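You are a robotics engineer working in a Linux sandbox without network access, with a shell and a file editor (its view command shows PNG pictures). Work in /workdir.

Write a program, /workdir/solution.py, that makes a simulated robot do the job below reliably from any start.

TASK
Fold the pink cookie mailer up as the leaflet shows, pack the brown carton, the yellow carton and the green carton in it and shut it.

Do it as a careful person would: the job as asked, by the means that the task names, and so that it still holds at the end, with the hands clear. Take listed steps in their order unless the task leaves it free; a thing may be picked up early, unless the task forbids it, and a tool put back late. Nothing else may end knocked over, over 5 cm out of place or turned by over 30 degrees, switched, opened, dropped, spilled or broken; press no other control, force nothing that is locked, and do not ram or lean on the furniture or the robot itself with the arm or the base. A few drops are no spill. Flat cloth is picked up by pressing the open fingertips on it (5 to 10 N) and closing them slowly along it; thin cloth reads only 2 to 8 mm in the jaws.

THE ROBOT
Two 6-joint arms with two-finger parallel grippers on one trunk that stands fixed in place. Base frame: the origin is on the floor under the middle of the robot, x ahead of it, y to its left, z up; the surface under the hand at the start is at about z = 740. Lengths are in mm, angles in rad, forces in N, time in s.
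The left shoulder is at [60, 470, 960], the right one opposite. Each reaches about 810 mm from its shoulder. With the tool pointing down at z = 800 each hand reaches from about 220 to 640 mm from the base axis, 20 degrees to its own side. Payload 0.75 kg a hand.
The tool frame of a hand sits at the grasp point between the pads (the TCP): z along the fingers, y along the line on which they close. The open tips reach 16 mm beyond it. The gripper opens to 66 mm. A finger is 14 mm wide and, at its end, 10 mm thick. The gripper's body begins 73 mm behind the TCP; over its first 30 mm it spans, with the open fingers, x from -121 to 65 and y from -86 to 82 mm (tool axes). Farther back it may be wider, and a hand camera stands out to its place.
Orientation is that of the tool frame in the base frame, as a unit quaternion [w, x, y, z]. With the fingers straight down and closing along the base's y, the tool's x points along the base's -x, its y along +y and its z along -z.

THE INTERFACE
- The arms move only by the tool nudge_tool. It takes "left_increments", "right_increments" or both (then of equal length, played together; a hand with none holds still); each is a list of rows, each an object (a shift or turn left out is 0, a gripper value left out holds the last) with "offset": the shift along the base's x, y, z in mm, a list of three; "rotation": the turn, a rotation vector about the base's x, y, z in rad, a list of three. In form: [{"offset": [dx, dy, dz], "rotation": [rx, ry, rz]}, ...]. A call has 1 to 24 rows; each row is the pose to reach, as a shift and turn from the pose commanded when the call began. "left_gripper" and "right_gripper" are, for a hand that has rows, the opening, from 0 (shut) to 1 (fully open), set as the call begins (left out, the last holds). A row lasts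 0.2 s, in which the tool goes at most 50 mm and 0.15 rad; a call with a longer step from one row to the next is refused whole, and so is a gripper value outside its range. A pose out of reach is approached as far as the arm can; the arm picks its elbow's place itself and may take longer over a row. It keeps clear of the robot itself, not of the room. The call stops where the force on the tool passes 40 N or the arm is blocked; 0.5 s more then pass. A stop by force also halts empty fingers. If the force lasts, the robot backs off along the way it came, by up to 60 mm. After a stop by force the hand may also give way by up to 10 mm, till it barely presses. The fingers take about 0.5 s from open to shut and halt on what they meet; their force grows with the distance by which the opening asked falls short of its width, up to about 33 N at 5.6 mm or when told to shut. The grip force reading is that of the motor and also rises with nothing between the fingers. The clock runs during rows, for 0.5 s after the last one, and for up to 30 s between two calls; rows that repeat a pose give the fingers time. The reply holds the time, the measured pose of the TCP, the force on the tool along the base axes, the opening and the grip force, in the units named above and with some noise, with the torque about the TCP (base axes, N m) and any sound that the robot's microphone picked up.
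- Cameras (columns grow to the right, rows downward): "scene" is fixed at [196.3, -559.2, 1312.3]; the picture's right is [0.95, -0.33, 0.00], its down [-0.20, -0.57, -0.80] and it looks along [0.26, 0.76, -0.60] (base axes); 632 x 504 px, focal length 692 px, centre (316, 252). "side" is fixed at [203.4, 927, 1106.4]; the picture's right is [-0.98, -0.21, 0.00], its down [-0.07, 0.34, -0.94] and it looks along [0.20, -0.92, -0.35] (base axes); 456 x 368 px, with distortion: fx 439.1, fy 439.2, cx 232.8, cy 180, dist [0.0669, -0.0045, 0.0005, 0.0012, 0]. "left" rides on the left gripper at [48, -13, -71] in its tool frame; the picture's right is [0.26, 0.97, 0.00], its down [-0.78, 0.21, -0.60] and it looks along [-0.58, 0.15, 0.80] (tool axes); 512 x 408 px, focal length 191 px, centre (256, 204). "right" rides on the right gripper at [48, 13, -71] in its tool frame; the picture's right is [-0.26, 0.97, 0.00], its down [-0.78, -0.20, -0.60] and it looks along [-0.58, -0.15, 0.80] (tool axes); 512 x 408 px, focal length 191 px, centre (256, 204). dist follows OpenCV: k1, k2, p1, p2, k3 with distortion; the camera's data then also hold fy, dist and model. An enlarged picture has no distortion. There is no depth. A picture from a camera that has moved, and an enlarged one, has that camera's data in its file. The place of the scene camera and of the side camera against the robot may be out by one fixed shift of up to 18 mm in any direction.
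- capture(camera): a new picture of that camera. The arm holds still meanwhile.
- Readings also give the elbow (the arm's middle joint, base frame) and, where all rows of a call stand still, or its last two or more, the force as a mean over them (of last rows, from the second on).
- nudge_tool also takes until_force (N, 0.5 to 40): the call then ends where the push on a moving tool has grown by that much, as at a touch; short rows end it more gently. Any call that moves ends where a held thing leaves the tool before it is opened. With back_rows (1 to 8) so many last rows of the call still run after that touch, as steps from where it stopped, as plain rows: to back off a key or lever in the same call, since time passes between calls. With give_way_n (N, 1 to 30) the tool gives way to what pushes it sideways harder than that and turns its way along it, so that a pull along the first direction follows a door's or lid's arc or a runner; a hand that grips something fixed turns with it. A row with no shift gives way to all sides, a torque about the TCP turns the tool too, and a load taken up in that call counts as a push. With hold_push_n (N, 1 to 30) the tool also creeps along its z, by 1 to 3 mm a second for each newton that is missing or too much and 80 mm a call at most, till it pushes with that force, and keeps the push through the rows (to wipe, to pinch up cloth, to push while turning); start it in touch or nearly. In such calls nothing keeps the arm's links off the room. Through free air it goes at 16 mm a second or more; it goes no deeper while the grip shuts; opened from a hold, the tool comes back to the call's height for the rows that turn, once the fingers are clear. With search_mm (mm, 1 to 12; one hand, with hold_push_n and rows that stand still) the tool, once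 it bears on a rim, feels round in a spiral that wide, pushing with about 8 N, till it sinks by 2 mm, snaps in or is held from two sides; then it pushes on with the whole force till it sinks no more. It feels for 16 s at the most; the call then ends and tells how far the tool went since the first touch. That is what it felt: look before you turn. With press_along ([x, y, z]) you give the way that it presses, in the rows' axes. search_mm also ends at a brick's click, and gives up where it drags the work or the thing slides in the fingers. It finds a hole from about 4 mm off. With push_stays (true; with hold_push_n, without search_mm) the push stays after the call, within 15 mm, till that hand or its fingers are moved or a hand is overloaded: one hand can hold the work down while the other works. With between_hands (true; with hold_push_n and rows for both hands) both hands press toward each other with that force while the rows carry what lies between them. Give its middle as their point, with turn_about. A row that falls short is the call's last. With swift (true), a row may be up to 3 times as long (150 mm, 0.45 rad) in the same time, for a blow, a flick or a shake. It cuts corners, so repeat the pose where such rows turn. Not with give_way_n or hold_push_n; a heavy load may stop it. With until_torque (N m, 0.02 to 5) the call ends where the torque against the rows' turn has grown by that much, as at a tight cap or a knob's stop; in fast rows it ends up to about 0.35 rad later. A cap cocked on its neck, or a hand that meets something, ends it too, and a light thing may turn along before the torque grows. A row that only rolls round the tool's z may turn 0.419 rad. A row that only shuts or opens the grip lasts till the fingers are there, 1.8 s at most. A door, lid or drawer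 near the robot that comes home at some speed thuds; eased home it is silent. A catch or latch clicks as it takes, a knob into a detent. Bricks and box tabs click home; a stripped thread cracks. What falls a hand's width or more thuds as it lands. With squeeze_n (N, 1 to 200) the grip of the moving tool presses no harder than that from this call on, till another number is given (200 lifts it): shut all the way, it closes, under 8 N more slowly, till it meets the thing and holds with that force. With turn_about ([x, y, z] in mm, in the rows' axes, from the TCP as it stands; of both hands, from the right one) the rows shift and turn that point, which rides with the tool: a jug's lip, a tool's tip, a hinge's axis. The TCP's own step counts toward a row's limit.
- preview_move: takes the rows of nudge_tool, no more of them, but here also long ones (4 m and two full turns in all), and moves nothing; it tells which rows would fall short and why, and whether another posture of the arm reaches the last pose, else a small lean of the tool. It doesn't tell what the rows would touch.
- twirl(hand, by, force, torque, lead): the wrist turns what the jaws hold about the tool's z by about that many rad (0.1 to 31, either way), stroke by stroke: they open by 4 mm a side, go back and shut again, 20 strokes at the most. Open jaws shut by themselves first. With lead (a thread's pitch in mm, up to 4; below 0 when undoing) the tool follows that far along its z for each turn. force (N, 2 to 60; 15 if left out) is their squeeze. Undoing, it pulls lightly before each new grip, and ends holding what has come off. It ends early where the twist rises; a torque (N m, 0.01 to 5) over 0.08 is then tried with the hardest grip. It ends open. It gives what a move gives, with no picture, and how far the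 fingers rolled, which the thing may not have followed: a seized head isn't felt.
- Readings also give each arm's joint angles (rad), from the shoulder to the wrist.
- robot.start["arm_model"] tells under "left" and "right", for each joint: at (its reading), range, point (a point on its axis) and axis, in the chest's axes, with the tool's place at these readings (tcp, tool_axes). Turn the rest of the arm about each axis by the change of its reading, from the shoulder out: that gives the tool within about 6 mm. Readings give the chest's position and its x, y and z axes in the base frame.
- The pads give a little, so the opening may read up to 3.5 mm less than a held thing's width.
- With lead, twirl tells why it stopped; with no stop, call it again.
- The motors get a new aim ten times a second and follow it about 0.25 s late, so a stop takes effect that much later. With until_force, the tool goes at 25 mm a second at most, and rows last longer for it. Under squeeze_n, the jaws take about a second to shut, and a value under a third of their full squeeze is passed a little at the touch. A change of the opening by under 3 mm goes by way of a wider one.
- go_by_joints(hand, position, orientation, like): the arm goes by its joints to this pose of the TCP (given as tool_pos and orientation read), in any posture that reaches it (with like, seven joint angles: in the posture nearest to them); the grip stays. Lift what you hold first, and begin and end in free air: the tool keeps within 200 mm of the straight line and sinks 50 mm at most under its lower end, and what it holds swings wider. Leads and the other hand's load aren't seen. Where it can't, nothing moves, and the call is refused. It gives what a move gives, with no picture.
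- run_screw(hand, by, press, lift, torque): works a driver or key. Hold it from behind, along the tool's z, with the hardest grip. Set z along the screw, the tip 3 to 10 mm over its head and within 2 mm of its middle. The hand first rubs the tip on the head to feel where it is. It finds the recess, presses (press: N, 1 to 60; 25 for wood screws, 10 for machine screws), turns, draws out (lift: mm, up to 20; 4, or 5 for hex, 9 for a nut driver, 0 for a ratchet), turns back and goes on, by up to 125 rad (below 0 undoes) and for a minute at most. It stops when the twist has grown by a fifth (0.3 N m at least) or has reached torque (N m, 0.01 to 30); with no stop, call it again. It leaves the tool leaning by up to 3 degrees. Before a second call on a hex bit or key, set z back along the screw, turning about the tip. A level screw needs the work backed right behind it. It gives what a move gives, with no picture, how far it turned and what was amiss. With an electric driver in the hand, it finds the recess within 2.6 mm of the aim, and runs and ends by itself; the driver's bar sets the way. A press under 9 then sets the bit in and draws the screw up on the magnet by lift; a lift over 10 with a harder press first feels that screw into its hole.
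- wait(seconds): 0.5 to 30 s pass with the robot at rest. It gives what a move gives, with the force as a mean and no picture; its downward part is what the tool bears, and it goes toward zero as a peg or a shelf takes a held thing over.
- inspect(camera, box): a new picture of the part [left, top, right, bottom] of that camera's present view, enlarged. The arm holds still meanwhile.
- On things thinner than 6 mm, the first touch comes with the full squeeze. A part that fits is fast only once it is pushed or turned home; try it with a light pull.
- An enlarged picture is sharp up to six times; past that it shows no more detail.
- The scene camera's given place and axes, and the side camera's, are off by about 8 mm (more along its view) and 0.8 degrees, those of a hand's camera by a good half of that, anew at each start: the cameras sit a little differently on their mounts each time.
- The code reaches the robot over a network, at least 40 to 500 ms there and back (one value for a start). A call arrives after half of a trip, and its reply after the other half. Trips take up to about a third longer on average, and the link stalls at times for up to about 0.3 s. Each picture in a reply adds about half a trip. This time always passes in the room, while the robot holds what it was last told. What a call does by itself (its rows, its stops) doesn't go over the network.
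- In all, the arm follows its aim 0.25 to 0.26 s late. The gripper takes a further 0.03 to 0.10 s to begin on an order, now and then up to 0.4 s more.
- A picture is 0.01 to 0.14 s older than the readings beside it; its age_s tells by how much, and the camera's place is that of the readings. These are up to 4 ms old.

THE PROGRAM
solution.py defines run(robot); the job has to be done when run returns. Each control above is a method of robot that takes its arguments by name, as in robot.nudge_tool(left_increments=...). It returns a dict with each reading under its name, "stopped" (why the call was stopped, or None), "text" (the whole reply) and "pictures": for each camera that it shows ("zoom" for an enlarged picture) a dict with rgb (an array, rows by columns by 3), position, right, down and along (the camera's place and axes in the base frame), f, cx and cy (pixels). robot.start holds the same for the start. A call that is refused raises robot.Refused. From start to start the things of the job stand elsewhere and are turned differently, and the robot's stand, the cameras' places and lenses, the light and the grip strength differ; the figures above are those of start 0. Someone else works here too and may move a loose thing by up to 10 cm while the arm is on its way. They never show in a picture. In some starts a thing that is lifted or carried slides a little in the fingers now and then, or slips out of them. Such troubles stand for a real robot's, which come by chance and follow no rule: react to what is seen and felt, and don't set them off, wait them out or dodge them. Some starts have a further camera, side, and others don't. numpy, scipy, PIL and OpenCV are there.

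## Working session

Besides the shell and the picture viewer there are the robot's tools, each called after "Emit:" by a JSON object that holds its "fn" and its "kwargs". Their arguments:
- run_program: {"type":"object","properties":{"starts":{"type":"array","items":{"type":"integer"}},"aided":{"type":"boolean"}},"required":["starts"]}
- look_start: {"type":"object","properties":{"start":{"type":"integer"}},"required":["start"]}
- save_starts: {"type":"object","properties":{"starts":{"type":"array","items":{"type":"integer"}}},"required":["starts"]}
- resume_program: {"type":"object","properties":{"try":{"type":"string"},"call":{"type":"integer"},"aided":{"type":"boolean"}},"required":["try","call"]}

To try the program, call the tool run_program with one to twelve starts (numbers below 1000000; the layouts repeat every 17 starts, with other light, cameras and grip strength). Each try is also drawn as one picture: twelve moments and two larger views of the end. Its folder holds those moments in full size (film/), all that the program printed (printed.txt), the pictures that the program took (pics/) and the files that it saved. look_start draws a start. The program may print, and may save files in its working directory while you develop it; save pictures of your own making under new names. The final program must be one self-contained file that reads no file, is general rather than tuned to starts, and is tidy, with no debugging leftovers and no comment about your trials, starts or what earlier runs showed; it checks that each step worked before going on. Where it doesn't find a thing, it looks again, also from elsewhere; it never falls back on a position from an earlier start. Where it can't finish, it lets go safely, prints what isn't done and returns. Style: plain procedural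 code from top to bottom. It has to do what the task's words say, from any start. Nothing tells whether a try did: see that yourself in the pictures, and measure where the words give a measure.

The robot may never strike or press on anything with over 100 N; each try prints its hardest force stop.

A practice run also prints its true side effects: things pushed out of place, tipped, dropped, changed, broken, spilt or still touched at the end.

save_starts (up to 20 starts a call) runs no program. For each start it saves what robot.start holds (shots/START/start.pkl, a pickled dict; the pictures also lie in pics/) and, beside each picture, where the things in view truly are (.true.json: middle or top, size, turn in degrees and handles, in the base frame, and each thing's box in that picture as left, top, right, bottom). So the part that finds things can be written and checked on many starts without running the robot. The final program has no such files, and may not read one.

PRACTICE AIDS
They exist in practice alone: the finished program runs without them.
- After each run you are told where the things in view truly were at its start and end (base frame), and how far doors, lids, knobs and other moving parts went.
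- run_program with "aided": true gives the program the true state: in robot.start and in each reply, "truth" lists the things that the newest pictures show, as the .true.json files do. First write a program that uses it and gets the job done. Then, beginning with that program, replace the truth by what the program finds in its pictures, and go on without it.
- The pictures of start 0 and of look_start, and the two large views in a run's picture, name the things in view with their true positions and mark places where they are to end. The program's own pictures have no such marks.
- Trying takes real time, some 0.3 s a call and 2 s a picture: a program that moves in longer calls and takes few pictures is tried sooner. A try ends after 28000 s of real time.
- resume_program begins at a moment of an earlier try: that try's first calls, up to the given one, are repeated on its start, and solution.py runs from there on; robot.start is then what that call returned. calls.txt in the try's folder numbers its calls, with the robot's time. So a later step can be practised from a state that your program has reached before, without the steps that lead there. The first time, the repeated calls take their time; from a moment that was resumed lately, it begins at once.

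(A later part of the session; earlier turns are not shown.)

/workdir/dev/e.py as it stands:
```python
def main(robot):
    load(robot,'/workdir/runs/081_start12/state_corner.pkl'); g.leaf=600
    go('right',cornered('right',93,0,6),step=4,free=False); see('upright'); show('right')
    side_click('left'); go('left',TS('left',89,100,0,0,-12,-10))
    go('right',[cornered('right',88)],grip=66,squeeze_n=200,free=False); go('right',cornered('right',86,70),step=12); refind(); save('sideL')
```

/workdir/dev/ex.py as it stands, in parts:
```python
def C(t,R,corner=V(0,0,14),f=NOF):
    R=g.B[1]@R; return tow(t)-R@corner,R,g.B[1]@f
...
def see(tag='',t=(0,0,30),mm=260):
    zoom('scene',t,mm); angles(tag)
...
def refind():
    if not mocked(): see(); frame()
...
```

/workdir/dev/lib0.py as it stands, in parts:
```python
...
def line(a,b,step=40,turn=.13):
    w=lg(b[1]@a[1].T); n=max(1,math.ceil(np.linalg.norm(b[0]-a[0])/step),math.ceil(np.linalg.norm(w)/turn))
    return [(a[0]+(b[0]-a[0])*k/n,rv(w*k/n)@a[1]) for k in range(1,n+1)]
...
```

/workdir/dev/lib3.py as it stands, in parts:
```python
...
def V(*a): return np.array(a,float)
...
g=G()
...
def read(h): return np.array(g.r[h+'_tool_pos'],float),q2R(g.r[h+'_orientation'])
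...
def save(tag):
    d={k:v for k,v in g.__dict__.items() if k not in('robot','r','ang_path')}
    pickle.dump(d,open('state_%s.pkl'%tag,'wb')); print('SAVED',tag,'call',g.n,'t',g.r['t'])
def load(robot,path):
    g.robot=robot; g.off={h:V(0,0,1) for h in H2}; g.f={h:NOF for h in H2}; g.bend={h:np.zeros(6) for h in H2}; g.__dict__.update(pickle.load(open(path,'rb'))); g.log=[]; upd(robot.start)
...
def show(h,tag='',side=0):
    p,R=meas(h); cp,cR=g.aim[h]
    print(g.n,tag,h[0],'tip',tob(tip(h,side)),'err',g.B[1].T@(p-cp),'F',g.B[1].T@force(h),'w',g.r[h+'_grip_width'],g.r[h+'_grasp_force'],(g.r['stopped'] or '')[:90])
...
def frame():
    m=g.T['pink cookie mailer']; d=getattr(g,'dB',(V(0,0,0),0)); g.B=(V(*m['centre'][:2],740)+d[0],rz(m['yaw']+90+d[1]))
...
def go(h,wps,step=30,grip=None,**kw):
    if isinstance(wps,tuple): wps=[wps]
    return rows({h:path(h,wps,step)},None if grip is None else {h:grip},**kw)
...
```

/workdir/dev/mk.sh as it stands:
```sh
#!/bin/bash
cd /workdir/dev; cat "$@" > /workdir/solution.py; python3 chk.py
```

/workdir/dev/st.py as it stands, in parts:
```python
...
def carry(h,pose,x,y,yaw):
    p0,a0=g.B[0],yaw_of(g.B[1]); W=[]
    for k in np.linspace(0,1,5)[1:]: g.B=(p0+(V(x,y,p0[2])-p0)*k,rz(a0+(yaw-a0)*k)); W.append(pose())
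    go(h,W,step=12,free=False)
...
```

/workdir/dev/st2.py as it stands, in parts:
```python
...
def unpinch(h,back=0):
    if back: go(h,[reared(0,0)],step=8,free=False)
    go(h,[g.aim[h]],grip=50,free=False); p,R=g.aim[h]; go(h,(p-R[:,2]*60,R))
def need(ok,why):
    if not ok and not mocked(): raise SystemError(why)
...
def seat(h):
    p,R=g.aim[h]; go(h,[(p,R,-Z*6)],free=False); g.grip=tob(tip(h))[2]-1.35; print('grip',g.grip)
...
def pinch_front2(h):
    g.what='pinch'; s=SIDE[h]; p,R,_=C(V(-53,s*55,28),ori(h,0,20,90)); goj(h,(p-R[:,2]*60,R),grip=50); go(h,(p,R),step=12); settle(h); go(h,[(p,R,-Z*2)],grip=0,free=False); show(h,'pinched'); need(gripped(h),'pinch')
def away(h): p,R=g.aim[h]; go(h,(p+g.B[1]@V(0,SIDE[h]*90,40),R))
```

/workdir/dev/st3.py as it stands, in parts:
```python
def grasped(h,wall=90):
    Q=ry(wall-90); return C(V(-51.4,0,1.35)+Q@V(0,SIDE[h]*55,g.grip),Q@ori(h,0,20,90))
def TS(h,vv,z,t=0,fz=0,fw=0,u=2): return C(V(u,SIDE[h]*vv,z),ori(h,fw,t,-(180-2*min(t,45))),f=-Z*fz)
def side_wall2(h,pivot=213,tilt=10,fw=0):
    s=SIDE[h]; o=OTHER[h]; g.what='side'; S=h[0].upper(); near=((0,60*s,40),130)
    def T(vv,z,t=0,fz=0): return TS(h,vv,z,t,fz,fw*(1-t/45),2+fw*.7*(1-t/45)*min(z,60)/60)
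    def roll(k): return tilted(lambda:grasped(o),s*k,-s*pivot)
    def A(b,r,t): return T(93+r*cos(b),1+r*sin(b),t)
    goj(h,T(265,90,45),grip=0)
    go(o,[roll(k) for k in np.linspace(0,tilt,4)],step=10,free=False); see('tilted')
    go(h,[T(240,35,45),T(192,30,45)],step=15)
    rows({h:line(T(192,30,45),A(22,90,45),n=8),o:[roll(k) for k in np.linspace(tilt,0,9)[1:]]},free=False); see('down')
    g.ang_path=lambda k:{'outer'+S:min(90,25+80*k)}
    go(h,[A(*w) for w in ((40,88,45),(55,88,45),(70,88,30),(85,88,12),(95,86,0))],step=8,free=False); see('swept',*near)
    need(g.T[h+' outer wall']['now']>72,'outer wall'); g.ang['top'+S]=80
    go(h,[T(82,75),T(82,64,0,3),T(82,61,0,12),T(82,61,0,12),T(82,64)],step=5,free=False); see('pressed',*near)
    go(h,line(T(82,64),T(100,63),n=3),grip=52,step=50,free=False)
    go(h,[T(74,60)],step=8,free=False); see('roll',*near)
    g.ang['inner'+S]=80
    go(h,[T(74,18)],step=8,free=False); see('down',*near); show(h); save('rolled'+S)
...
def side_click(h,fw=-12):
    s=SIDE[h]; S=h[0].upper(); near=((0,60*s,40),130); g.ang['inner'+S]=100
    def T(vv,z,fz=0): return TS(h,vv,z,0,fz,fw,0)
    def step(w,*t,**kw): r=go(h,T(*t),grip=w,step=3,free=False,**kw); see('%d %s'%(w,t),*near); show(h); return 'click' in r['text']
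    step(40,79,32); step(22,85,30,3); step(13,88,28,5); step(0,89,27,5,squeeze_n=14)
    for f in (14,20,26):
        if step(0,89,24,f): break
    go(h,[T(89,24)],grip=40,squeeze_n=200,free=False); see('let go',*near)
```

Emit:
{"fn": "resume_program", "kwargs": {"try": "081_start12", "call": 213, "aided": true}}

```text
start 12: the program ran to its end; ended at 588 s after 22 calls; force stops 0; side effects: none; picture: runs/084_start12/film.png
truly, at the start (base frame, mm): pink cookie mailer middle [359.0, 110.0, 741.0], turned -81.0 degrees; brown carton middle [499.0, -126.0, 754.0], turned -180.0 degrees; pink cookie mailer inside top [363.0, 111.0, 743.0], turned -81.0 degrees; yellow carton middle [381.0, -163.0, 754.0], turned 39.0 degrees; green carton middle [273.0, -218.0, 754.0], turned 24.0 degrees; orange star disc middle [368.0, -436.0, 760.0], turned -90.0 degrees; blue clover disc middle [448.0, -436.0, 760.0], turned -90.0 degrees; pink cookie mailer right inner wall middle [386.0, -74.0, 741.0], turned to -0.0 degrees (shut 90.0, open 0.0); wooden disc rest middle [368.0, -436.0, 749.0], turned -90.0 degrees; yellow flower disc middle [288.0, -436.0, 760.0], turned -90.0 degrees; pink cookie mailer right wall top middle [382.0, -43.0, 741.0], turned to -0.0 degrees (shut 90.0, open 0.0); pink cookie mailer front wall middle [279.0, 99.0, 741.0], turned to 0.0 degrees (shut 90.0, open 0.0); red press knob middle [543.0, -436.0, 754.0], turned -90.0 degrees; pink cookie mailer left front ear middle [264.0, 210.0, 741.0], turned to -0.0 degrees (shut 90.0, open 0.0); pink cookie mailer right outer wall middle [377.0, -11.0, 741.0], turned to -0.0 degrees (shut 90.0, open 0.0); pink cookie mailer right front ear middle [297.0, -12.0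, 741.0], turned to -0.0 degrees (shut 90.0, open 0.0)
truly, at the end (base frame, mm): pink cookie mailer middle [358.0, 34.0, 741.0], turned -89.0 degrees; brown carton middle [487.0, -84.0, 754.0], turned -170.0 degrees; pink cookie mailer inside top [362.0, 34.0, 743.0], turned -89.0 degrees; yellow carton middle [498.0, -194.0, 754.0], turned 6.0 degrees; green carton middle [269.0, -226.0, 754.0], turned 31.0 degrees; pink cookie mailer left inner wall middle [357.0, 137.0, 804.0], turned to 64.4 degrees (shut 90.0, open 0.0); pink cookie mailer right lid wing middle [435.0, -68.0, 847.0], turned to 0.8 degrees (shut 90.0, open 0.0); pink cookie mailer right back ear middle [396.0, -62.0, 773.0], turned to 73.2 degrees (shut 90.0, open 0.0); pink cookie mailer left wall top middle [357.0, 163.0, 790.0], turned to 41.6 degrees (shut 90.0, open 0.0); pink cookie mailer left lid wing middle [433.0, 138.0, 847.0], turned to 0.6 degrees (shut 90.0, open 0.0); pink cookie mailer right wall top middle [360.0, -121.0, 742.0], turned to 1.0 degrees (shut 90.0, open 0.0); pink cookie mailer right outer wall middle [360.0, -89.0, 742.0], turned to 0.7 degrees (shut 90.0, open 0.0); pink cookie mailer right inner wall middle [360.0, -152.0, 744.0], turned to 1.1 degrees (shut 90.0, open 0.0); pink cookie mailer left front ear middle [327.0, 125.0, 770.0], turned to 86.6 degrees (shut 90.0, open 0.0); pink cookie mailer left back ear middle [393.0, 126.0, 774.0], turned to 85.7 degrees (shut 90.0, open 0.0); pink cookie mailer left outer wall middle [357.0, 145.0, 764.0], turned to 51.1 degrees (shut 90.0, open 0.0)
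truly, parts that move: pink cookie mailer right inner wall turns from 90 (shut) to 0 (open) degrees: -0 at the start, -0 to 1.1 on the way, 1.1 at the end; pink cookie mailer right wall top turns from 90 (shut) to 0 (open) degrees: -0 at the start, -0 to 1.1 on the way, 1 at the end; pink cookie mailer front wall turns from 90 (shut) to 0 (open) degrees: 0 at the start, 0 to 89.2 on the way, 89.2 at the end; pink cookie mailer left front ear turns from 90 (shut) to 0 (open) degrees: -0 at the start, -0 to 89.6 on the way, 86.6 at the end; pink cookie mailer right outer wall turns from 90 (shut) to 0 (open) degrees: -0 at the start, -0 to 1.3 on the way, 0.7 at the end; pink cookie mailer right front ear turns from 90 (shut) to 0 (open) degrees: -0 at the start, -0 to 85 on the way, 80.2 at the end; pink cookie mailer right back ear turns from 90 (shut) to 0 (open) degrees: 81.3 at the start, 73.2 to 81.3 on the way, 73.2 at the end; pink cookie mailer left inner wall turns from 90 (shut) to 0 (open) degrees: 90.7 at the start, 64.4 to 110.9 on the way, 64.4 at the end
215 upright ANG bw=89 fw=89? lbe=89 lfe=89 liw=88 low=88 lwt=59 rbe=78 rfe=85 [367.0, 29.0, 743.0] 2.0 1
215  r tip [ 25.4 -81.1  18.3] err [-1.8 -1.1 -3.8] F [ 0.3 -1.3  8.3] w 47.4 18.8 
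217 40 (79, 32) ANG bw=89? fw=89? lbe=89 lfe=89 liw=84 low=86 lwt=58 rbe=78 rfe=85 [367.0, 29.0, 742.0] 2.0 1
217  l tip [ 0.  77.9 33.8] err [-0.  -1.1  1.8] F [ 2.5 -5.2 -2.3] w 39.8 0.9 
219 22 (85, 30, 3) ANG bw=89? fw=89? lbe=89 lfe=89 liw=96 low=89 lwt=67 rbe=78 rfe=85 [367.0, 29.0, 742.0] 2.0 0
219  l tip [ 1.  84.4 31.1] err [ 1.  -0.6  1.1] F [ 3.1 -5.8 -1.2] w 21.9 0.9 
221 13 (88, 28, 5) ANG bw=89? fw=89? lbe=90 lfe=90 liw=106 low=90 lwt=70 rbe=78 rfe=85 [367.0, 29.0, 741.0] 2.0 0
221  l tip [ 0.2 86.7 27.9] err [ 0.2 -1.3 -0.1] F [ 2.7 -5.2  4.3] w 11.4 3.4 
223 0 (89, 27, 5) ANG bw=89? fw=89? lbe=90 lfe=90 liw=111 low=90 lwt=69 rbe=78 rfe=84 [367.0, 30.0, 741.0] 2.0 0
223  l tip [ 0.6 88.3 27.5] err [ 0.5 -0.7  0.5] F [ 0.  -2.9  1.8] w 8.8 22.1 
225 0 (89, 24, 14) ANG bw=89? fw=89? lbe=90 lfe=90 liw=110 low=90 lwt=70 rbe=78 rfe=84 [367.0, 30.0, 741.0] 2.0 0
225  l tip [ 0.3 88.8 27.1] err [ 0.2 -0.2  3.1] F [-0.5 -1.8 23.8] w 8.8 22.3 
227 0 (89, 24, 20) ANG bw=89? fw=89? lbe=90 lfe=90 liw=110 low=90 lwt=70 rbe=78 rfe=84 [367.0, 30.0, 741.0] 2.0 0
227  l tip [ 0.8 88.9 27.5] err [ 0.8 -0.1  3.5] F [-0.5 -1.  24.5] w 8.8 22.2 
229 0 (89, 24, 26) ANG bw=89? fw=89? lbe=90 lfe=90 liw=108 low=90 lwt=72 rbe=78 rfe=84 [367.0, 30.0, 741.0] 2.0 0
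229  l tip [ 0.5 88.7 27.2] err [ 0.5 -0.2  3.2] F [ 0.2 -0.5 27.8] w 8.7 22.5 
231 let go ANG bw=89? fw=89? lbe=89 lfe=89 liw=95 low=88 lwt=60 rbe=78 rfe=84 [367.0, 31.0, 742.0] 2.0 0
235  ANG bw=89? fw=89? lbe=86 lfe=87 liw=64 low=51 lwt=42 rbe=73 rfe=80? [358.0, 34.0, 741.0] 1.0 0
SAVED sideL call 235 t 587.5
```

```bash
cd /workdir/dev; python3 - <<'EOF'
s=open('st3.py').read()
i=s.index("    step(40,79,32)")
s=s[:i]+'''    step(40,79,32); step(22,85,30,3); step(0,89,28,5); step(0,89,26,17)
    for n in (18,15,12,9):
        if step(0,89,26,17,squeeze_n=n): break
    go(h,[T(89,24)],grip=40,squeeze_n=200,free=False); see('let go',*near)
'''
open('st3.py','w').write(s)
EOF
./mk.sh lib3.py model.py vis1.py cal2.py coll.py ex.py st.py st2.py st3.py e.py; python3 mock.py 2>&1 | grep -E 'REACH|mock|Err|table'
```

```text
mock time 22 s, calls 236
```

Emit:
{"fn": "resume_program", "kwargs": {"try": "081_start12", "call": 213, "aided": true}}

```text
start 12: the program ran to its end; ended at 590 s after 24 calls; force stops 0; side effects: none; picture: runs/085_start12/film.png
truly, at the start (base frame, mm): pink cookie mailer middle [359.0, 110.0, 741.0], turned -81.0 degrees; brown carton middle [499.0, -126.0, 754.0], turned -180.0 degrees; pink cookie mailer inside top [363.0, 111.0, 743.0], turned -81.0 degrees; yellow carton middle [381.0, -163.0, 754.0], turned 39.0 degrees; green carton middle [273.0, -218.0, 754.0], turned 24.0 degrees; orange star disc middle [368.0, -436.0, 760.0], turned -90.0 degrees; blue clover disc middle [448.0, -436.0, 760.0], turned -90.0 degrees; pink cookie mailer right inner wall middle [386.0, -74.0, 741.0], turned to -0.0 degrees (shut 90.0, open 0.0); wooden disc rest middle [368.0, -436.0, 749.0], turned -90.0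 degrees; yellow flower disc middle [288.0, -436.0, 760.0], turned -90.0 degrees; pink cookie mailer right wall top middle [382.0, -43.0, 741.0], turned to -0.0 degrees (shut 90.0, open 0.0); pink cookie mailer front wall middle [279.0, 99.0, 741.0], turned to 0.0 degrees (shut 90.0, open 0.0); red press knob middle [543.0, -436.0, 754.0], turned -90.0 degrees; pink cookie mailer left front ear middle [264.0, 210.0, 741.0], turned to -0.0 degrees (shut 90.0, open 0.0); pink cookie mailer right outer wall middle [377.0, -11.0, 741.0], turned to -0.0 degrees (shut 90.0, open 0.0); pink cookie mailer right front ear middle [297.0, -12.0, 741.0], turned to -0.0 degrees (shut 90.0, open 0.0)
truly, at the end (base frame, mm): pink cookie mailer middle [362.0, 32.0, 741.0], turned -88.0 degrees; brown carton middle [487.0, -84.0, 754.0], turned -170.0 degrees; pink cookie mailer inside top [366.0, 32.0, 743.0], turned -88.0 degrees; yellow carton middle [498.0, -194.0, 754.0], turned 6.0 degrees; green carton middle [269.0, -226.0, 754.0], turned 31.0 degrees; pink cookie mailer left wall top middle [359.0, 122.0, 800.0], turned to 79.3 degrees (shut 90.0, open 0.0); pink cookie mailer left lid wing middle [410.0, 137.0, 850.0], turned to 0.6 degrees (shut 90.0, open 0.0); pink cookie mailer right lid wing middle [417.0, -69.0, 850.0], turned to 0.9 degrees (shut 90.0, open 0.0); pink cookie mailer right back ear middle [396.0, -63.0, 769.0], turned to 72.3 degrees (shut 90.0, open 0.0); pink cookie mailer right wall top middle [368.0, -122.0, 742.0], turned to 1.0 degrees (shut 90.0, open 0.0); pink cookie mailer left inner wall middle [359.0, 119.0, 773.0], turned to 99.9 degrees (shut 90.0, open 0.0); pink cookie mailer left outer wall middle [359.0, 126.0, 771.0], turned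 to 89.6 degrees (shut 90.0, open 0.0); pink cookie mailer right outer wall middle [367.0, -90.0, 742.0], turned to 0.2 degrees (shut 90.0, open 0.0); pink cookie mailer right inner wall middle [369.0, -154.0, 743.0], turned to 1.1 degrees (shut 90.0, open 0.0); pink cookie mailer left back ear middle [388.0, 123.0, 769.0], turned to 89.5 degrees (shut 90.0, open 0.0); pink cookie mailer right front ear middle [336.0, -63.0, 770.0], turned to 78.7 degrees (shut 90.0, open 0.0)
truly, parts that move: pink cookie mailer right inner wall turns from 90 (shut) to 0 (open) degrees: -0 at the start, -0 to 1.1 on the way, 1.1 at the end; pink cookie mailer right wall top turns from 90 (shut) to 0 (open) degrees: -0 at the start, -0 to 1.1 on the way, 1 at the end; pink cookie mailer front wall turns from 90 (shut) to 0 (open) degrees: 0 at the start, 0 to 89.2 on the way, 89.2 at the end; pink cookie mailer left front ear turns from 90 (shut) to 0 (open) degrees: -0 at the start, -0 to 89.5 on the way, 89.4 at the end; pink cookie mailer right outer wall turns from 90 (shut) to 0 (open) degrees: -0 at the start, -0 to 1.5 on the way, 0.2 at the end; pink cookie mailer right front ear turns from 90 (shut) to 0 (open) degrees: -0 at the start, -0 to 85.3 on the way, 78.7 at the end; pink cookie mailer right back ear turns from 90 (shut) to 0 (open) degrees: 81.3 at the start, 72.3 to 81.3 on the way, 72.3 at the end; pink cookie mailer left inner wall turns from 90 (shut) to 0 (open) degrees: 90.7 at the start, 82.5 to 111.7 on the way, 99.9 at the end
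215 upright ANG bw=89 fw=89? lbe=89 lfe=89 liw=88 low=88 lwt=59 rbe=78 rfe=85 [367.0, 29.0, 744.0] 2.0 1
215  r tip [ 25.2 -81.2  18.2] err [-2.  -1.2 -3.9] F [ 0.4 -1.3  8.3] w 47.4 18.6 
217 40 (79, 32) ANG bw=89? fw=89? lbe=89 lfe=89 liw=82 low=85 lwt=57 rbe=78 rfe=85 [367.0, 29.0, 742.0] 2.0 0
217  l tip [ 0.5 77.  35.2] err [ 0.4 -1.9  3.2] F [ 2.5 -5.1 -2.4] w 39.8 0.9 
219 22 (85, 30, 3) ANG bw=89? fw=89? lbe=89 lfe=89 liw=94 low=89 lwt=70 rbe=78 rfe=85 [367.0, 29.0, 741.0] 2.0 0
219  l tip [ 1.2 84.4 31.4] err [ 1.2 -0.5  1.4] F [ 2.7 -5.3 -1. ] w 21.8 0.7 
221 0 (89, 28, 5) ANG bw=89? fw=89? lbe=90 lfe=90 liw=112 low=90 lwt=68 rbe=78 rfe=85 [368.0, 29.0, 741.0] 2.0 0
221  l tip [ 1.9 86.6 31.8] err [ 1.9 -2.3  3.8] F [ 4.7 -7.7  2.7] w 8.4 32.7 
223 0 (89, 26, 17) ANG bw=89? fw=89? lbe=90 lfe=90 liw=112 low=90 lwt=68 rbe=78 rfe=85 [368.0, 29.0, 741.0] 2.0 0
223  l tip [ 2.5 87.  32. ] err [ 2.4 -1.9  6. ] F [ 0.3 -2.4 27.5] w 8.4 33.5 
225 0 (89, 26, 17) ANG bw=89? fw=89? lbe=90 lfe=90 liw=110 low=90 lwt=70 rbe=78 rfe=85 [368.0, 29.0, 741.0] 2.0 0
225  l tip [ 2.2 87.3 31.7] err [ 2.1 -1.6  5.7] F [-0.5 -0.5 21.4] w 8.7 17.3 
227 0 (89, 26, 17) ANG bw=89? fw=89? lbe=90 lfe=90 liw=108 low=90 lwt=72 rbe=78 rfe=85 [368.0, 29.0, 741.0] 2.0 0
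227  l tip [ 2.2 87.3 31.7] err [ 2.1 -1.6  5.7] F [-0.2 -0.9 21. ] w 8.8 16.8 
229 0 (89, 26, 17) ANG bw=89? fw=89? lbe=90 lfe=90 liw=100 low=90 lwt=80 rbe=78 rfe=85 [368.0, 29.0, 741.0] 2.0 0
229  l tip [ 2.4 87.3 31.1] err [ 2.3 -1.6  5. ] F [ 1.2 -2.7 19.8] w 8.8 14.2 
231 0 (89, 26, 17) ANG bw=89? fw=89? lbe=90 lfe=90 liw=100 low=90 lwt=80 rbe=78 rfe=85 [367.0, 29.0, 741.0] 2.0 0
231  l tip [ 2.2 87.1 28.6] err [ 2.1 -1.8  2.6] F [ 3.2 -5.7 15.9] w 9.5 11.0 
233 let go ANG bw=89? fw=89? lbe=90 lfe=89 liw=100 low=90 lwt=79 rbe=78 rfe=85 [367.0, 29.0, 742.0] 2.0 0
237  ANG bw=89? fw=89? lbe=90 lfe=89 liw=100 low=90 lwt=79 rbe=72 rfe=80? [362.0, 32.0, 741.0] 2.0 0
SAVED sideL call 237 t 589.3
```

```bash
cd /workdir/dev; python3 - <<'EOF'
s=open('st3.py').read()
s=s.replace("V(0,SIDE[h]*55,g.grip)","V(0,SIDE[h]*getattr(g,'pv',55),g.grip)")
i=s.index("    step(40,79,32)")
s=s[:i]+'''    go(h,T(79,32),grip=40,step=4,free=False); go(h,T(85,30,3),grip=22,step=3,free=False); step(0,89,28,5); go(h,T(89,26,17),step=3,free=False)
    for n in (15,12,9):
        if step(0,89,26,17,squeeze_n=n): break
    go(h,[T(89,24)],grip=40,squeeze_n=200,free=False); see('let go',*near); go(h,TS(h,89,85,0,0,fw,-10))
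def top_press(h,fw=-12):
    g.what='top'
    def T(z,fz=0): return TS(h,88,z,0,fz,fw,-3)
    go(h,T(80),grip=0); go(h,T(66),step=5)
    for f in (12,22): go(h,[T(62),T(62,f)],step=4,free=False); see('top %d'%f,(0,60*SIDE[h],40),130); show(h)
    go(h,[T(63),T(100)],step=10,free=False)
'''
open('st3.py','w').write(s)
s=open('st2.py').read()
s=s.replace("C(V(-53,s*55,28)","C(V(-53,s*getattr(g,'pv',55),28)")
open('st2.py','w').write(s)
EOF
cat > e.py <<'EOF'
def main(robot):
    load(robot,'/workdir/runs/085_start12/state_sideL.pkl'); g.leaf=600; see('start'); frame(); need(g.T['left wall top']['now']>75,'replay')
    top_press('left'); away('left'); g.pv=40; pinch_front2('left'); seat('left'); carry('left',lambda:grasped('left'),375,20,0); see('carried'); save('carried')
    side_wall2('right',93,15,-12); side_click('right'); top_press('right'); away('right'); unpinch('left'); away('left'); refind(); save('sideR')
EOF
./mk.sh lib3.py model.py vis1.py cal2.py coll.py ex.py st.py st2.py st3.py e.py; python3 mock.py 2>&1 | grep -E 'VET|REACH|mock|Err' | sed -E 's/ [lr]:(tip|finger)-(inner|outer|top|front|fear|bear)[LR]? -?[0-9]+@[0-9/]+//g' | grep -E ':|REACH|mock'
```

```text
   VET 262 side l:cam-r:rail 11@7/12
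   VET 265 side l:cam-r:rail 3@3/4
   VET 267 side l:cam-r:rail -1@4/6 l:cam-r:plate -1@5/6
   VET 269 side l:cam-r:rail 0@0/4 l:cam-r:plate 2@1/4
   VET 270 side l:cam-r:rail 6@0/3
   VET 271 side l:cam-r:rail 12@0/2
mock time 83 s, calls 294
```

```bash
cd /workdir/dev; sed -i "s/Q@ori(h,0,20,90))/Q@ori(h,0,getattr(g,'pl',20),90))/" st3.py; sed -i "s/28),ori(h,0,20,90))/28),ori(h,0,getattr(g,'pl',20),90))/" st2.py; sed -i 's/g.pv=40;/g.pv=42; g.pl=28;/' e.py; cat > vt.sh <<'EOF'
#!/bin/bash
cd /workdir/dev; ./mk.sh lib3.py model.py vis1.py cal2.py coll.py ex.py st.py st2.py st3.py $EXTRA e.py; python3 mock.py 2>&1 | grep -E 'VET|REACH|mock|Err|line' | sed -E "s/ [lr]:(tip|finger)-(${1:-inner|outer|top|front|fear|bear})[LR]? -?[0-9]+@[0-9/]+//g" | grep -E ':|REACH|mock|line'
EOF
chmod +x vt.sh; ./vt.sh 'inner|outer|top|front'
```

```text
   VET 249 pinch l:finger-fearL 2@0/1
   VET 250 pinch l:finger-fearL 2@0/1
   VET 251 pinch l:finger-fearL -2@0/4
   VET 254 side l:finger-fearL -4@2/4
   VET 257 side l:finger-fearL -4@0/8
   VET 267 side r:tip-fearR 2@5/6 r:finger-fearR -4@5/6
   VET 269 side r:tip-fearR 3@0/4 r:finger-fearR -3@0/4
   VET 270 side r:finger-fearR 0@2/3
   VET 271 side r:finger-fearR 0@1/2
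   VET 273 side r:finger-fearR -2@3/4
   VET 274 side r:finger-fearR -2@0/1
   VET 276 side r:finger-fearR -2@0/1
   VET 278 side r:finger-fearR -2@0/1
   VET 291 top l:finger-fearL 3@0/1
mock time 83 s, calls 294
```

```bash
cd /workdir/dev; sed -i "s/getattr(g,'pv',55),28)/getattr(g,'pv',55),getattr(g,'pz',28))/" st2.py; sed -i 's/g.pv=42; g.pl=28;/g.pv=40; g.pl=27; g.pz=35;/' e.py; ./vt.sh
```

```text
   VET 265 side l:cam-r:rail 12@3/4
   VET 267 side l:cam-r:rail 11@3/6 l:cam-r:plate 11@4/6
mock time 83 s, calls 294
```

Emit:
{"fn": "resume_program", "kwargs": {"try": "085_start12", "call": 237, "aided": true}}

```text
start 12: the program ran to its end; ended at 680 s after 59 calls; force stops 0; side effects: none; picture: runs/086_start12/film.png
truly, at the start (base frame, mm): pink cookie mailer middle [359.0, 110.0, 741.0], turned -81.0 degrees; brown carton middle [499.0, -126.0, 754.0], turned -180.0 degrees; pink cookie mailer inside top [363.0, 111.0, 743.0], turned -81.0 degrees; yellow carton middle [381.0, -163.0, 754.0], turned 39.0 degrees; green carton middle [273.0, -218.0, 754.0], turned 24.0 degrees; orange star disc middle [368.0, -436.0, 760.0], turned -90.0 degrees; blue clover disc middle [448.0, -436.0, 760.0], turned -90.0 degrees; pink cookie mailer right inner wall middle [386.0, -74.0, 741.0], turned to -0.0 degrees (shut 90.0, open 0.0); wooden disc rest middle [368.0, -436.0, 749.0], turned -90.0 degrees; yellow flower disc middle [288.0, -436.0, 760.0], turned -90.0 degrees; pink cookie mailer right wall top middle [382.0, -43.0, 741.0], turned to -0.0 degrees (shut 90.0, open 0.0); pink cookie mailer front wall middle [279.0, 99.0, 741.0], turned to 0.0 degrees (shut 90.0, open 0.0); red press knob middle [543.0, -436.0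, 754.0], turned -90.0 degrees; pink cookie mailer left front ear middle [264.0, 210.0, 741.0], turned to -0.0 degrees (shut 90.0, open 0.0); pink cookie mailer right outer wall middle [377.0, -11.0, 741.0], turned to -0.0 degrees (shut 90.0, open 0.0); pink cookie mailer right front ear middle [297.0, -12.0, 741.0], turned to -0.0 degrees (shut 90.0, open 0.0)
truly, at the end (base frame, mm): pink cookie mailer middle [371.0, 22.0, 741.0], turned -90.0 degrees; brown carton middle [487.0, -84.0, 754.0], turned -170.0 degrees; pink cookie mailer inside top [375.0, 22.0, 743.0], turned -90.0 degrees; yellow carton middle [498.0, -194.0, 754.0], turned 6.0 degrees; green carton middle [269.0, -226.0, 754.0], turned 31.0 degrees; pink cookie mailer right lid wing middle [428.0, -81.0, 850.0], turned to 0.8 degrees (shut 90.0, open 0.0); pink cookie mailer right inner wall middle [371.0, -87.0, 805.0], turned to 44.3 degrees (shut 90.0, open 0.0); pink cookie mailer right wall top middle [371.0, -111.0, 786.0], turned to 57.0 degrees (shut 90.0, open 0.0); pink cookie mailer left wall top middle [370.0, 112.0, 799.0], turned to 94.5 degrees (shut 90.0, open 0.0); pink cookie mailer left lid wing middle [427.0, 125.0, 850.0], turned to 0.5 degrees (shut 90.0, open 0.0); pink cookie mailer left front ear middle [341.0, 112.0, 769.0], turned to 89.4 degrees (shut 90.0, open 0.0); pink cookie mailer left outer wall middle [370.0, 115.0, 771.0], turned to 89.5 degrees (shut 90.0, open 0.0); pink cookie mailer left inner wall middle [370.0, 108.0, 771.0], turned to 84.8 degrees (shut 90.0, open 0.0); pink cookie mailer right outer wall middle [371.0, -92.0, 762.0], turned to 45.2 degrees (shut 90.0, open 0.0); pink cookie mailer right back ear middle [402.0, -70.0, 770.0], turned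 to 83.5 degrees (shut 90.0, open 0.0); pink cookie mailer right front ear middle [342.0, -70.0, 769.0], turned to 85.3 degrees (shut 90.0, open 0.0)
truly, parts that move: pink cookie mailer right inner wall turns from 90 (shut) to 0 (open) degrees: -0 at the start, -0 to 78.1 on the way, 44.3 at the end; pink cookie mailer right wall top turns from 90 (shut) to 0 (open) degrees: -0 at the start, -0 to 98.2 on the way, 57 at the end; pink cookie mailer front wall turns from 90 (shut) to 0 (open) degrees: 0 at the start, 0 to 90.3 on the way, 89.6 at the end; pink cookie mailer left front ear turns from 90 (shut) to 0 (open) degrees: -0 at the start, -0 to 89.5 on the way, 89.4 at the end; pink cookie mailer right outer wall turns from 90 (shut) to 0 (open) degrees: -0 at the start, -0 to 90.5 on the way, 45.2 at the end; pink cookie mailer right front ear turns from 90 (shut) to 0 (open) degrees: -0 at the start, -0 to 90.1 on the way, 85.3 at the end; pink cookie mailer right back ear turns from 90 (shut) to 0 (open) degrees: 81.3 at the start, 72.3 to 90.1 on the way, 83.5 at the end; pink cookie mailer left inner wall turns from 90 (shut) to 0 (open) degrees: 90.7 at the start, 82.5 to 111.7 on the way, 84.8 at the end
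2
256 tilted ANG bw=90 fw=90 lbe=89 lfe=89 liw=85 low=90 lwt=95 rbe=72? rfe=79? [370.0, 29.0, 766.0] 1.0 15
259 down ANG bw=90? fw=89 lbe=89 lfe=89 liw=85 low=90 lwt=95 rbe=74 rfe=80 riw=9 row=26 rwt=11 [371.0, 23.0, 743.0] 1.0 1
262 swept ANG bw=90? fw=90 lbe=89? lfe=89 liw=85 low=90 lwt=95 rbe=90 rfe=90 riw=11 row=90 rwt=21 [369.0, 22.0, 742.0] 0.0 0
264 pressed ANG bw=90? fw=90 lbe=89? lfe=89 liw=85 low=90 lwt=95 rbe=89 rfe=89 riw=6 row=86 rwt=83 [368.0, 22.0, 741.0] 0.0 0
267 roll ANG bw=90? fw=90 lbe=89? lfe=89 liw=85 low=90 lwt=95 rbe=90 rfe=90 riw=6 row=90 rwt=89 [369.0, 22.0, 741.0] 0.0 0
269 down ANG bw=85 fw=90 lbe=89? lfe=89 liw=85 low=90 lwt=95 rbe=90 rfe=90 riw=39 row=90 rwt=97 [369.0, 22.0, 741.0] 0.0 0
269  r tip [ -2.  -73.4  18.6] err [-1.6  0.6  0.6] F [-1.4 -2.   3. ] w 51.5 0.4 
SAVED rolledR call 269 t 644.8
   > stopped in row 3 (right hand): the held thing left the tool; the commanded pose is now the measured one
274 0 (89, 28, 5) ANG bw=85? fw=90 lbe=89? lfe=89 liw=85 low=90 lwt=95 rbe=90 rfe=90 riw=76 row=90 rwt=88 [371.0, 23.0, 743.0] 1.0 1
274  r tip [  0.6 -87.   33.3] err [0.5 1.8 5.3] F [ 2.9  6.  -1.1] w 17.4 24.9 
277 0 (89, 26, 17) ANG bw=85? fw=90 lbe=89? lfe=89 liw=85 low=90 lwt=95 rbe=90 rfe=90 riw=78 row=90 rwt=86 [371.0, 23.0, 742.0] 1.0 0
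277  r tip [  0.5 -86.6  30.7] err [0.5 2.1 4.7] F [ 2.7  3.9 17.4] w 17.3 17.3 
279 0 (89, 26, 17) ANG bw=85? fw=90 lbe=89? lfe=89 liw=85 low=90 lwt=95 rbe=90 rfe=90 riw=78 row=90 rwt=86 [371.0, 23.0, 742.0] 1.0 0
279  r tip [  0.5 -86.6  30.7] err [0.5 2.1 4.7] F [ 0.4  2.9 17.8] w 17.4 13.5 
281 0 (89, 26, 17) ANG bw=85? fw=90 lbe=89? lfe=89 liw=85 low=90 lwt=95 rbe=90 rfe=90 riw=77 row=90 rwt=87 [371.0, 23.0, 742.0] 1.0 0
281  r tip [  0.5 -86.6  30.7] err [0.5 2.1 4.7] F [ 0.2  1.  16.9] w 17.6 10.4 
283 let go ANG bw=85? fw=90 lbe=89? lfe=89 liw=85 low=90 lwt=95 rbe=89 rfe=89 riw=61 row=87 rwt=80 [371.0, 23.0, 742.0] 1.0 0
288 top 12 ANG bw=85? fw=90 lbe=89? lfe=89 liw=85 low=90 lwt=94 rbe=84 rfe=85 riw=54 row=42 rwt=67 [371.0, 22.0, 742.0] 0.0 0
288  r tip [ -3.5 -88.5  65.3] err [-0.6 -0.7  3.3] F [2.8 4.3 9.7] w 0.3 25.9 
290 top 22 ANG bw=85? fw=90 lbe=89? lfe=89 liw=85 low=90 lwt=94 rbe=81 rfe=85 riw=60 row=41 rwt=62 [370.0, 22.0, 742.0] 0.0 0
290  r tip [ -3.2 -89.5  64.7] err [-0.2 -1.7  2.7] F [ 4.4  4.5 15.3] w 0.3 25.7 
296  ANG bw=87? fw=90? lbe=89? lfe=89 liw=85 low=90 lwt=94 rbe=84 rfe=85 riw=44 row=45 rwt=57 [371.0, 22.0, 741.0] 0.0 0
SAVED sideR call 296 t 679.3
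```

```bash
cd /workdir/dev; head -12 ../runs/086_start12/printed.txt | cut -c1-170; python3 - <<'EOF'
s=open('st3.py').read()
i=s.index("    go(h,[T(82,75),T(82,64,0,3)"); j=s.index("    g.ang['inner'+S]=80")
s=s[:i]+"""    go(h,line(T(86,87),T(112,87),n=3),grip=52,step=50,free=False); see('open',*near)
    go(h,[T(95,86),T(82,76),T(74,60)],step=8,free=False); see('roll',*near)
"""+s[j:]
s=s.replace("go(h,T(79,32),grip=40,step=4,free=False); go(h,T(85,30,3),grip=22,step=3,free=False); step(0,89,28,5);","step(36,80,20); step(22,85,23); step(0,89,26);")
open('st3.py','w').write(s)
EOF
cat > e.py <<'EOF'
def main(robot):
    load(robot,'/workdir/runs/086_start12/state_carried.pkl'); g.leaf=600
    side_wall2('right',93,15,-12); side_click('right'); need(g.T['right wall top']['now']>75,'latch'); top_press('right'); away('right'); unpinch('left'); away('left'); refind(); save('sideR')
EOF
./vt.sh
```

```text
238 start ANG bw=89? fw=89? lbe=90 lfe=89 liw=100 low=90 lwt=79 rbe=72 rfe=80? [362.0, 32.0, 741.0] 2.0 0
242 top 12 ANG bw=89? fw=89? lbe=90 lfe=90 liw=93 low=90 lwt=87 rbe=72 rfe=80? [362.0, 32.0, 741.0] 2.0 0
242  l tip [-0.4 88.6 63.4] err [2.5 0.6 1.4] F [ 4.6 -2.5 15.5] w 0.0 23.7 
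244 top 22 ANG bw=89? fw=89? lbe=89 lfe=89 liw=86 low=90 lwt=94 rbe=72 rfe=80? [362.0, 32.0, 743.0] 2.0 1
244  l tip [-2.7 87.3 62.8] err [ 0.3 -0.6  0.8] F [ 3.1 -1.4 21.8] w 0.0 23.0 
250 pinched l tip [-54.2  40.3  32.6] err [-1.2  0.2 -2.4] F [-1.7  3.   2.3] w 2.4 32.8 
grip 31.60940805225666
253 carried ANG bw=89? fw=90 lbe=89 lfe=89 liw=84 low=90 lwt=95 rbe=72 rfe=79? [370.0, 26.0, 742.0] 0.0 0
SAVED carried call 253 t 617.2
256 tilted ANG bw=90 fw=90 lbe=89 lfe=89 liw=85 low=90 lwt=95 rbe=72? rfe=79? [370.0, 29.0, 766.0] 1.0 15
259 down ANG bw=90? fw=89 lbe=89 lfe=89 liw=85 low=90 lwt=95 rbe=74 rfe=80 riw=9 row=26 rwt=11 [371.0, 23.0, 743.0] 1.0 1
262 swept ANG bw=90? fw=90 lbe=89? lfe=89 liw=85 low=90 lwt=95 rbe=90 rfe=90 riw=11 row=90 rwt=21 [369.0, 22.0, 742.0] 0.0 0
   VET 266 side l:cam-r:rail 11@3/6 l:cam-r:plate 11@4/6
mock time 54 s, calls 295
```

Emit:
{"fn": "resume_program", "kwargs": {"try": "086_start12", "call": 253, "aided": true}}

```text
start 12: the program ran to its end; ended at 677 s after 44 calls; force stops 0; side effects: none; picture: runs/087_start12/film.png
truly, at the start (base frame, mm): pink cookie mailer middle [359.0, 110.0, 741.0], turned -81.0 degrees; brown carton middle [499.0, -126.0, 754.0], turned -180.0 degrees; pink cookie mailer inside top [363.0, 111.0, 743.0], turned -81.0 degrees; yellow carton middle [381.0, -163.0, 754.0], turned 39.0 degrees; green carton middle [273.0, -218.0, 754.0], turned 24.0 degrees; orange star disc middle [368.0, -436.0, 760.0], turned -90.0 degrees; blue clover disc middle [448.0, -436.0, 760.0], turned -90.0 degrees; pink cookie mailer right inner wall middle [386.0, -74.0, 741.0], turned to -0.0 degrees (shut 90.0, open 0.0); wooden disc rest middle [368.0, -436.0, 749.0], turned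 -90.0 degrees; yellow flower disc middle [288.0, -436.0, 760.0], turned -90.0 degrees; pink cookie mailer right wall top middle [382.0, -43.0, 741.0], turned to -0.0 degrees (shut 90.0, open 0.0); pink cookie mailer front wall middle [279.0, 99.0, 741.0], turned to 0.0 degrees (shut 90.0, open 0.0); red press knob middle [543.0, -436.0, 754.0], turned -90.0 degrees; pink cookie mailer left front ear middle [264.0, 210.0, 741.0], turned to -0.0 degrees (shut 90.0, open 0.0); pink cookie mailer right outer wall middle [377.0, -11.0, 741.0], turned to -0.0 degrees (shut 90.0, open 0.0); pink cookie mailer right front ear middle [297.0, -12.0, 741.0], turned to -0.0 degrees (shut 90.0, open 0.0)
truly, at the end (base frame, mm): pink cookie mailer middle [371.0, 23.0, 741.0], turned -90.0 degrees; brown carton middle [487.0, -84.0, 754.0], turned -170.0 degrees; pink cookie mailer inside top [375.0, 23.0, 743.0], turned -90.0 degrees; yellow carton middle [498.0, -194.0, 754.0], turned 6.0 degrees; green carton middle [269.0, -226.0, 754.0], turned 31.0 degrees; pink cookie mailer right lid wing middle [431.0, -79.0, 849.0], turned to 0.8 degrees (shut 90.0, open 0.0); pink cookie mailer left wall top middle [370.0, 114.0, 799.0], turned to 94.5 degrees (shut 90.0, open 0.0); pink cookie mailer right wall top middle [371.0, -67.0, 799.0], turned to 92.3 degrees (shut 90.0, open 0.0); pink cookie mailer left lid wing middle [430.0, 127.0, 849.0], turned to 0.5 degrees (shut 90.0, open 0.0); pink cookie mailer left front ear middle [341.0, 113.0, 769.0], turned to 89.4 degrees (shut 90.0, open 0.0); pink cookie mailer left outer wall middle [370.0, 117.0, 771.0], turned to 89.5 degrees (shut 90.0, open 0.0); pink cookie mailer left inner wall middle [370.0, 110.0, 771.0], turned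 to 84.8 degrees (shut 90.0, open 0.0); pink cookie mailer right outer wall middle [371.0, -70.0, 771.0], turned to 89.5 degrees (shut 90.0, open 0.0); pink cookie mailer right inner wall middle [371.0, -63.0, 771.0], turned to 87.0 degrees (shut 90.0, open 0.0); pink cookie mailer right back ear middle [403.0, -67.0, 771.0], turned to 89.4 degrees (shut 90.0, open 0.0); pink cookie mailer right front ear middle [342.0, -67.0, 769.0], turned to 89.4 degrees (shut 90.0, open 0.0)
truly, parts that move: pink cookie mailer right inner wall turns from 90 (shut) to 0 (open) degrees: -0 at the start, -0 to 111.1 on the way, 87 at the end; pink cookie mailer right wall top turns from 90 (shut) to 0 (open) degrees: -0 at the start, -0 to 97 on the way, 92.3 at the end; pink cookie mailer front wall turns from 90 (shut) to 0 (open) degrees: 0 at the start, 0 to 90.2 on the way, 90 at the end; pink cookie mailer left front ear turns from 90 (shut) to 0 (open) degrees: -0 at the start, -0 to 89.4 on the way, 89.4 at the end; pink cookie mailer right outer wall turns from 90 (shut) to 0 (open) degrees: -0 at the start, -0 to 90.5 on the way, 89.5 at the end; pink cookie mailer right front ear turns from 90 (shut) to 0 (open) degrees: -0 at the start, -0 to 90.1 on the way, 89.4 at the end; pink cookie mailer left wall top turns from 90 (shut) to 0 (open) degrees: 79.3 at the start, 79.3 to 94.9 on the way, 94.5 at the end; pink cookie mailer left lid wing turns from 90 (shut) to 0 (open) degrees: 0.6 at the start, 0.5 to 0.6 on the way, 0.5 at the end
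t=39 [371.0, 25.0, 741.0] 0.0 0
266 roll ANG bw=86? fw=90 lbe=89 lfe=89? liw=84 low=90 lwt=95 rbe=90 rfe=90 riw=9 row=90 rwt=86 [371.0, 25.0, 741.0] 0.0 0
268 down ANG bw=85 fw=90 lbe=89 lfe=89? liw=84 low=90 lwt=95 rbe=90 rfe=90 riw=43 row=90 rwt=97 [371.0, 25.0, 741.0] 0.0 0
268  r tip [ -2.8 -73.9  17.7] err [-2.2  0.  -0.3] F [-2.3 -2.9  2.2] w 52.3 0.6 
SAVED rolledR call 268 t 641.9
270 36 (80, 20) ANG bw=85 fw=90 lbe=89 lfe=89? liw=84 low=90 lwt=95 rbe=89 rfe=89 riw=53 row=90 rwt=97 [371.0, 24.0, 741.0] 0.0 0
270  r tip [ -2.  -79.2  18. ] err [-2.   0.8 -2. ] F [ 2.3  7.3 -2. ] w 36.1 1.1 
   > stopped in row 2 (right hand): the held thing left the tool; the commanded pose is now the measured one
273 22 (85, 23) ANG bw=86 fw=90 lbe=89 lfe=89? liw=85 low=90 lwt=95 rbe=89 rfe=89 riw=84 row=89 rwt=76 [371.0, 25.0, 742.0] 1.0 0
273  r tip [  1.2 -84.4  27.2] err [1.1 0.4 4.2] F [ 1.1  1.8 -0.6] w 22.2 1.2 
275 0 (89, 26) ANG bw=86 fw=90 lbe=89 lfe=89? liw=85 low=90 lwt=94 rbe=90 rfe=90 riw=111 row=90 rwt=69 [374.0, 26.0, 742.0] 1.0 0
275  r tip [  5.  -88.1  29.2] err [4.9 0.8 3.2] F [ 3.4  4.3 -5.5] w 8.5 32.7 
278 0 (89, 26, 17) ANG bw=86 fw=90 lbe=89 lfe=89? liw=85 low=90 lwt=94 rbe=90 rfe=90 riw=110 row=90 rwt=70 [373.0, 26.0, 742.0] 1.0 0
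278  r tip [  3.4 -89.5  27.6] err [ 3.3 -0.6  1.6] F [ 5.1  6.4 13.8] w 9.0 16.9 
280 0 (89, 26, 17) ANG bw=86 fw=90 lbe=89? lfe=89? liw=85 low=90 lwt=94 rbe=90 rfe=90 riw=109 row=90 rwt=72 [372.0, 25.0, 742.0] 1.0 0
280  r tip [  3.1 -89.8  27.4] err [ 3.1 -0.9  1.3] F [ 5.7  5.1 11.7] w 9.2 13.2 
282 0 (89, 26, 17) ANG bw=86 fw=90 lbe=89? lfe=89? liw=85 low=90 lwt=94 rbe=90 rfe=90 riw=105 row=90 rwt=75 [372.0, 25.0, 742.0] 1.0 0
282  r tip [  2.  -90.   27.1] err [ 2.  -1.1  1.1] F [ 2.9  2.3 10.1] w 9.3 10.5 
284 let go ANG bw=86 fw=90 lbe=89? lfe=89? liw=85 low=90 lwt=94 rbe=89 rfe=90 riw=103 row=90 rwt=76 [372.0, 25.0, 742.0] 1.0 0
   > heard: click
289 top 12 ANG bw=86? fw=90 lbe=89? lfe=89? liw=85 low=90 lwt=94 rbe=89 rfe=89 riw=98 row=90 rwt=81 [371.0, 24.0, 742.0] 0.0 0
289  r tip [ -3.5 -87.9  63.2] err [-0.6 -0.   1.2] F [2.7 2.3 7.5] w 0.0 24.8 
291 top 22 ANG bw=86? fw=90 lbe=89? lfe=89? liw=85 low=90 lwt=94 rbe=89 rfe=89 riw=88 row=89 rwt=91 [371.0, 24.0, 742.0] 0.0 0
291  r tip [ -3.8 -88.3  62. ] err [-0.9 -0.5 -0. ] F [ 6.8 11.5 16.6] w 0.0 24.9 
297  ANG bw=86? fw=90? lbe=89? lfe=89? liw=85 low=90 lwt=94 rbe=89 rfe=89 riw=87 row=90 rwt=92 [371.0, 23.0, 741.0] 0.0 0
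SAVED sideR call 297 t 676.3
```

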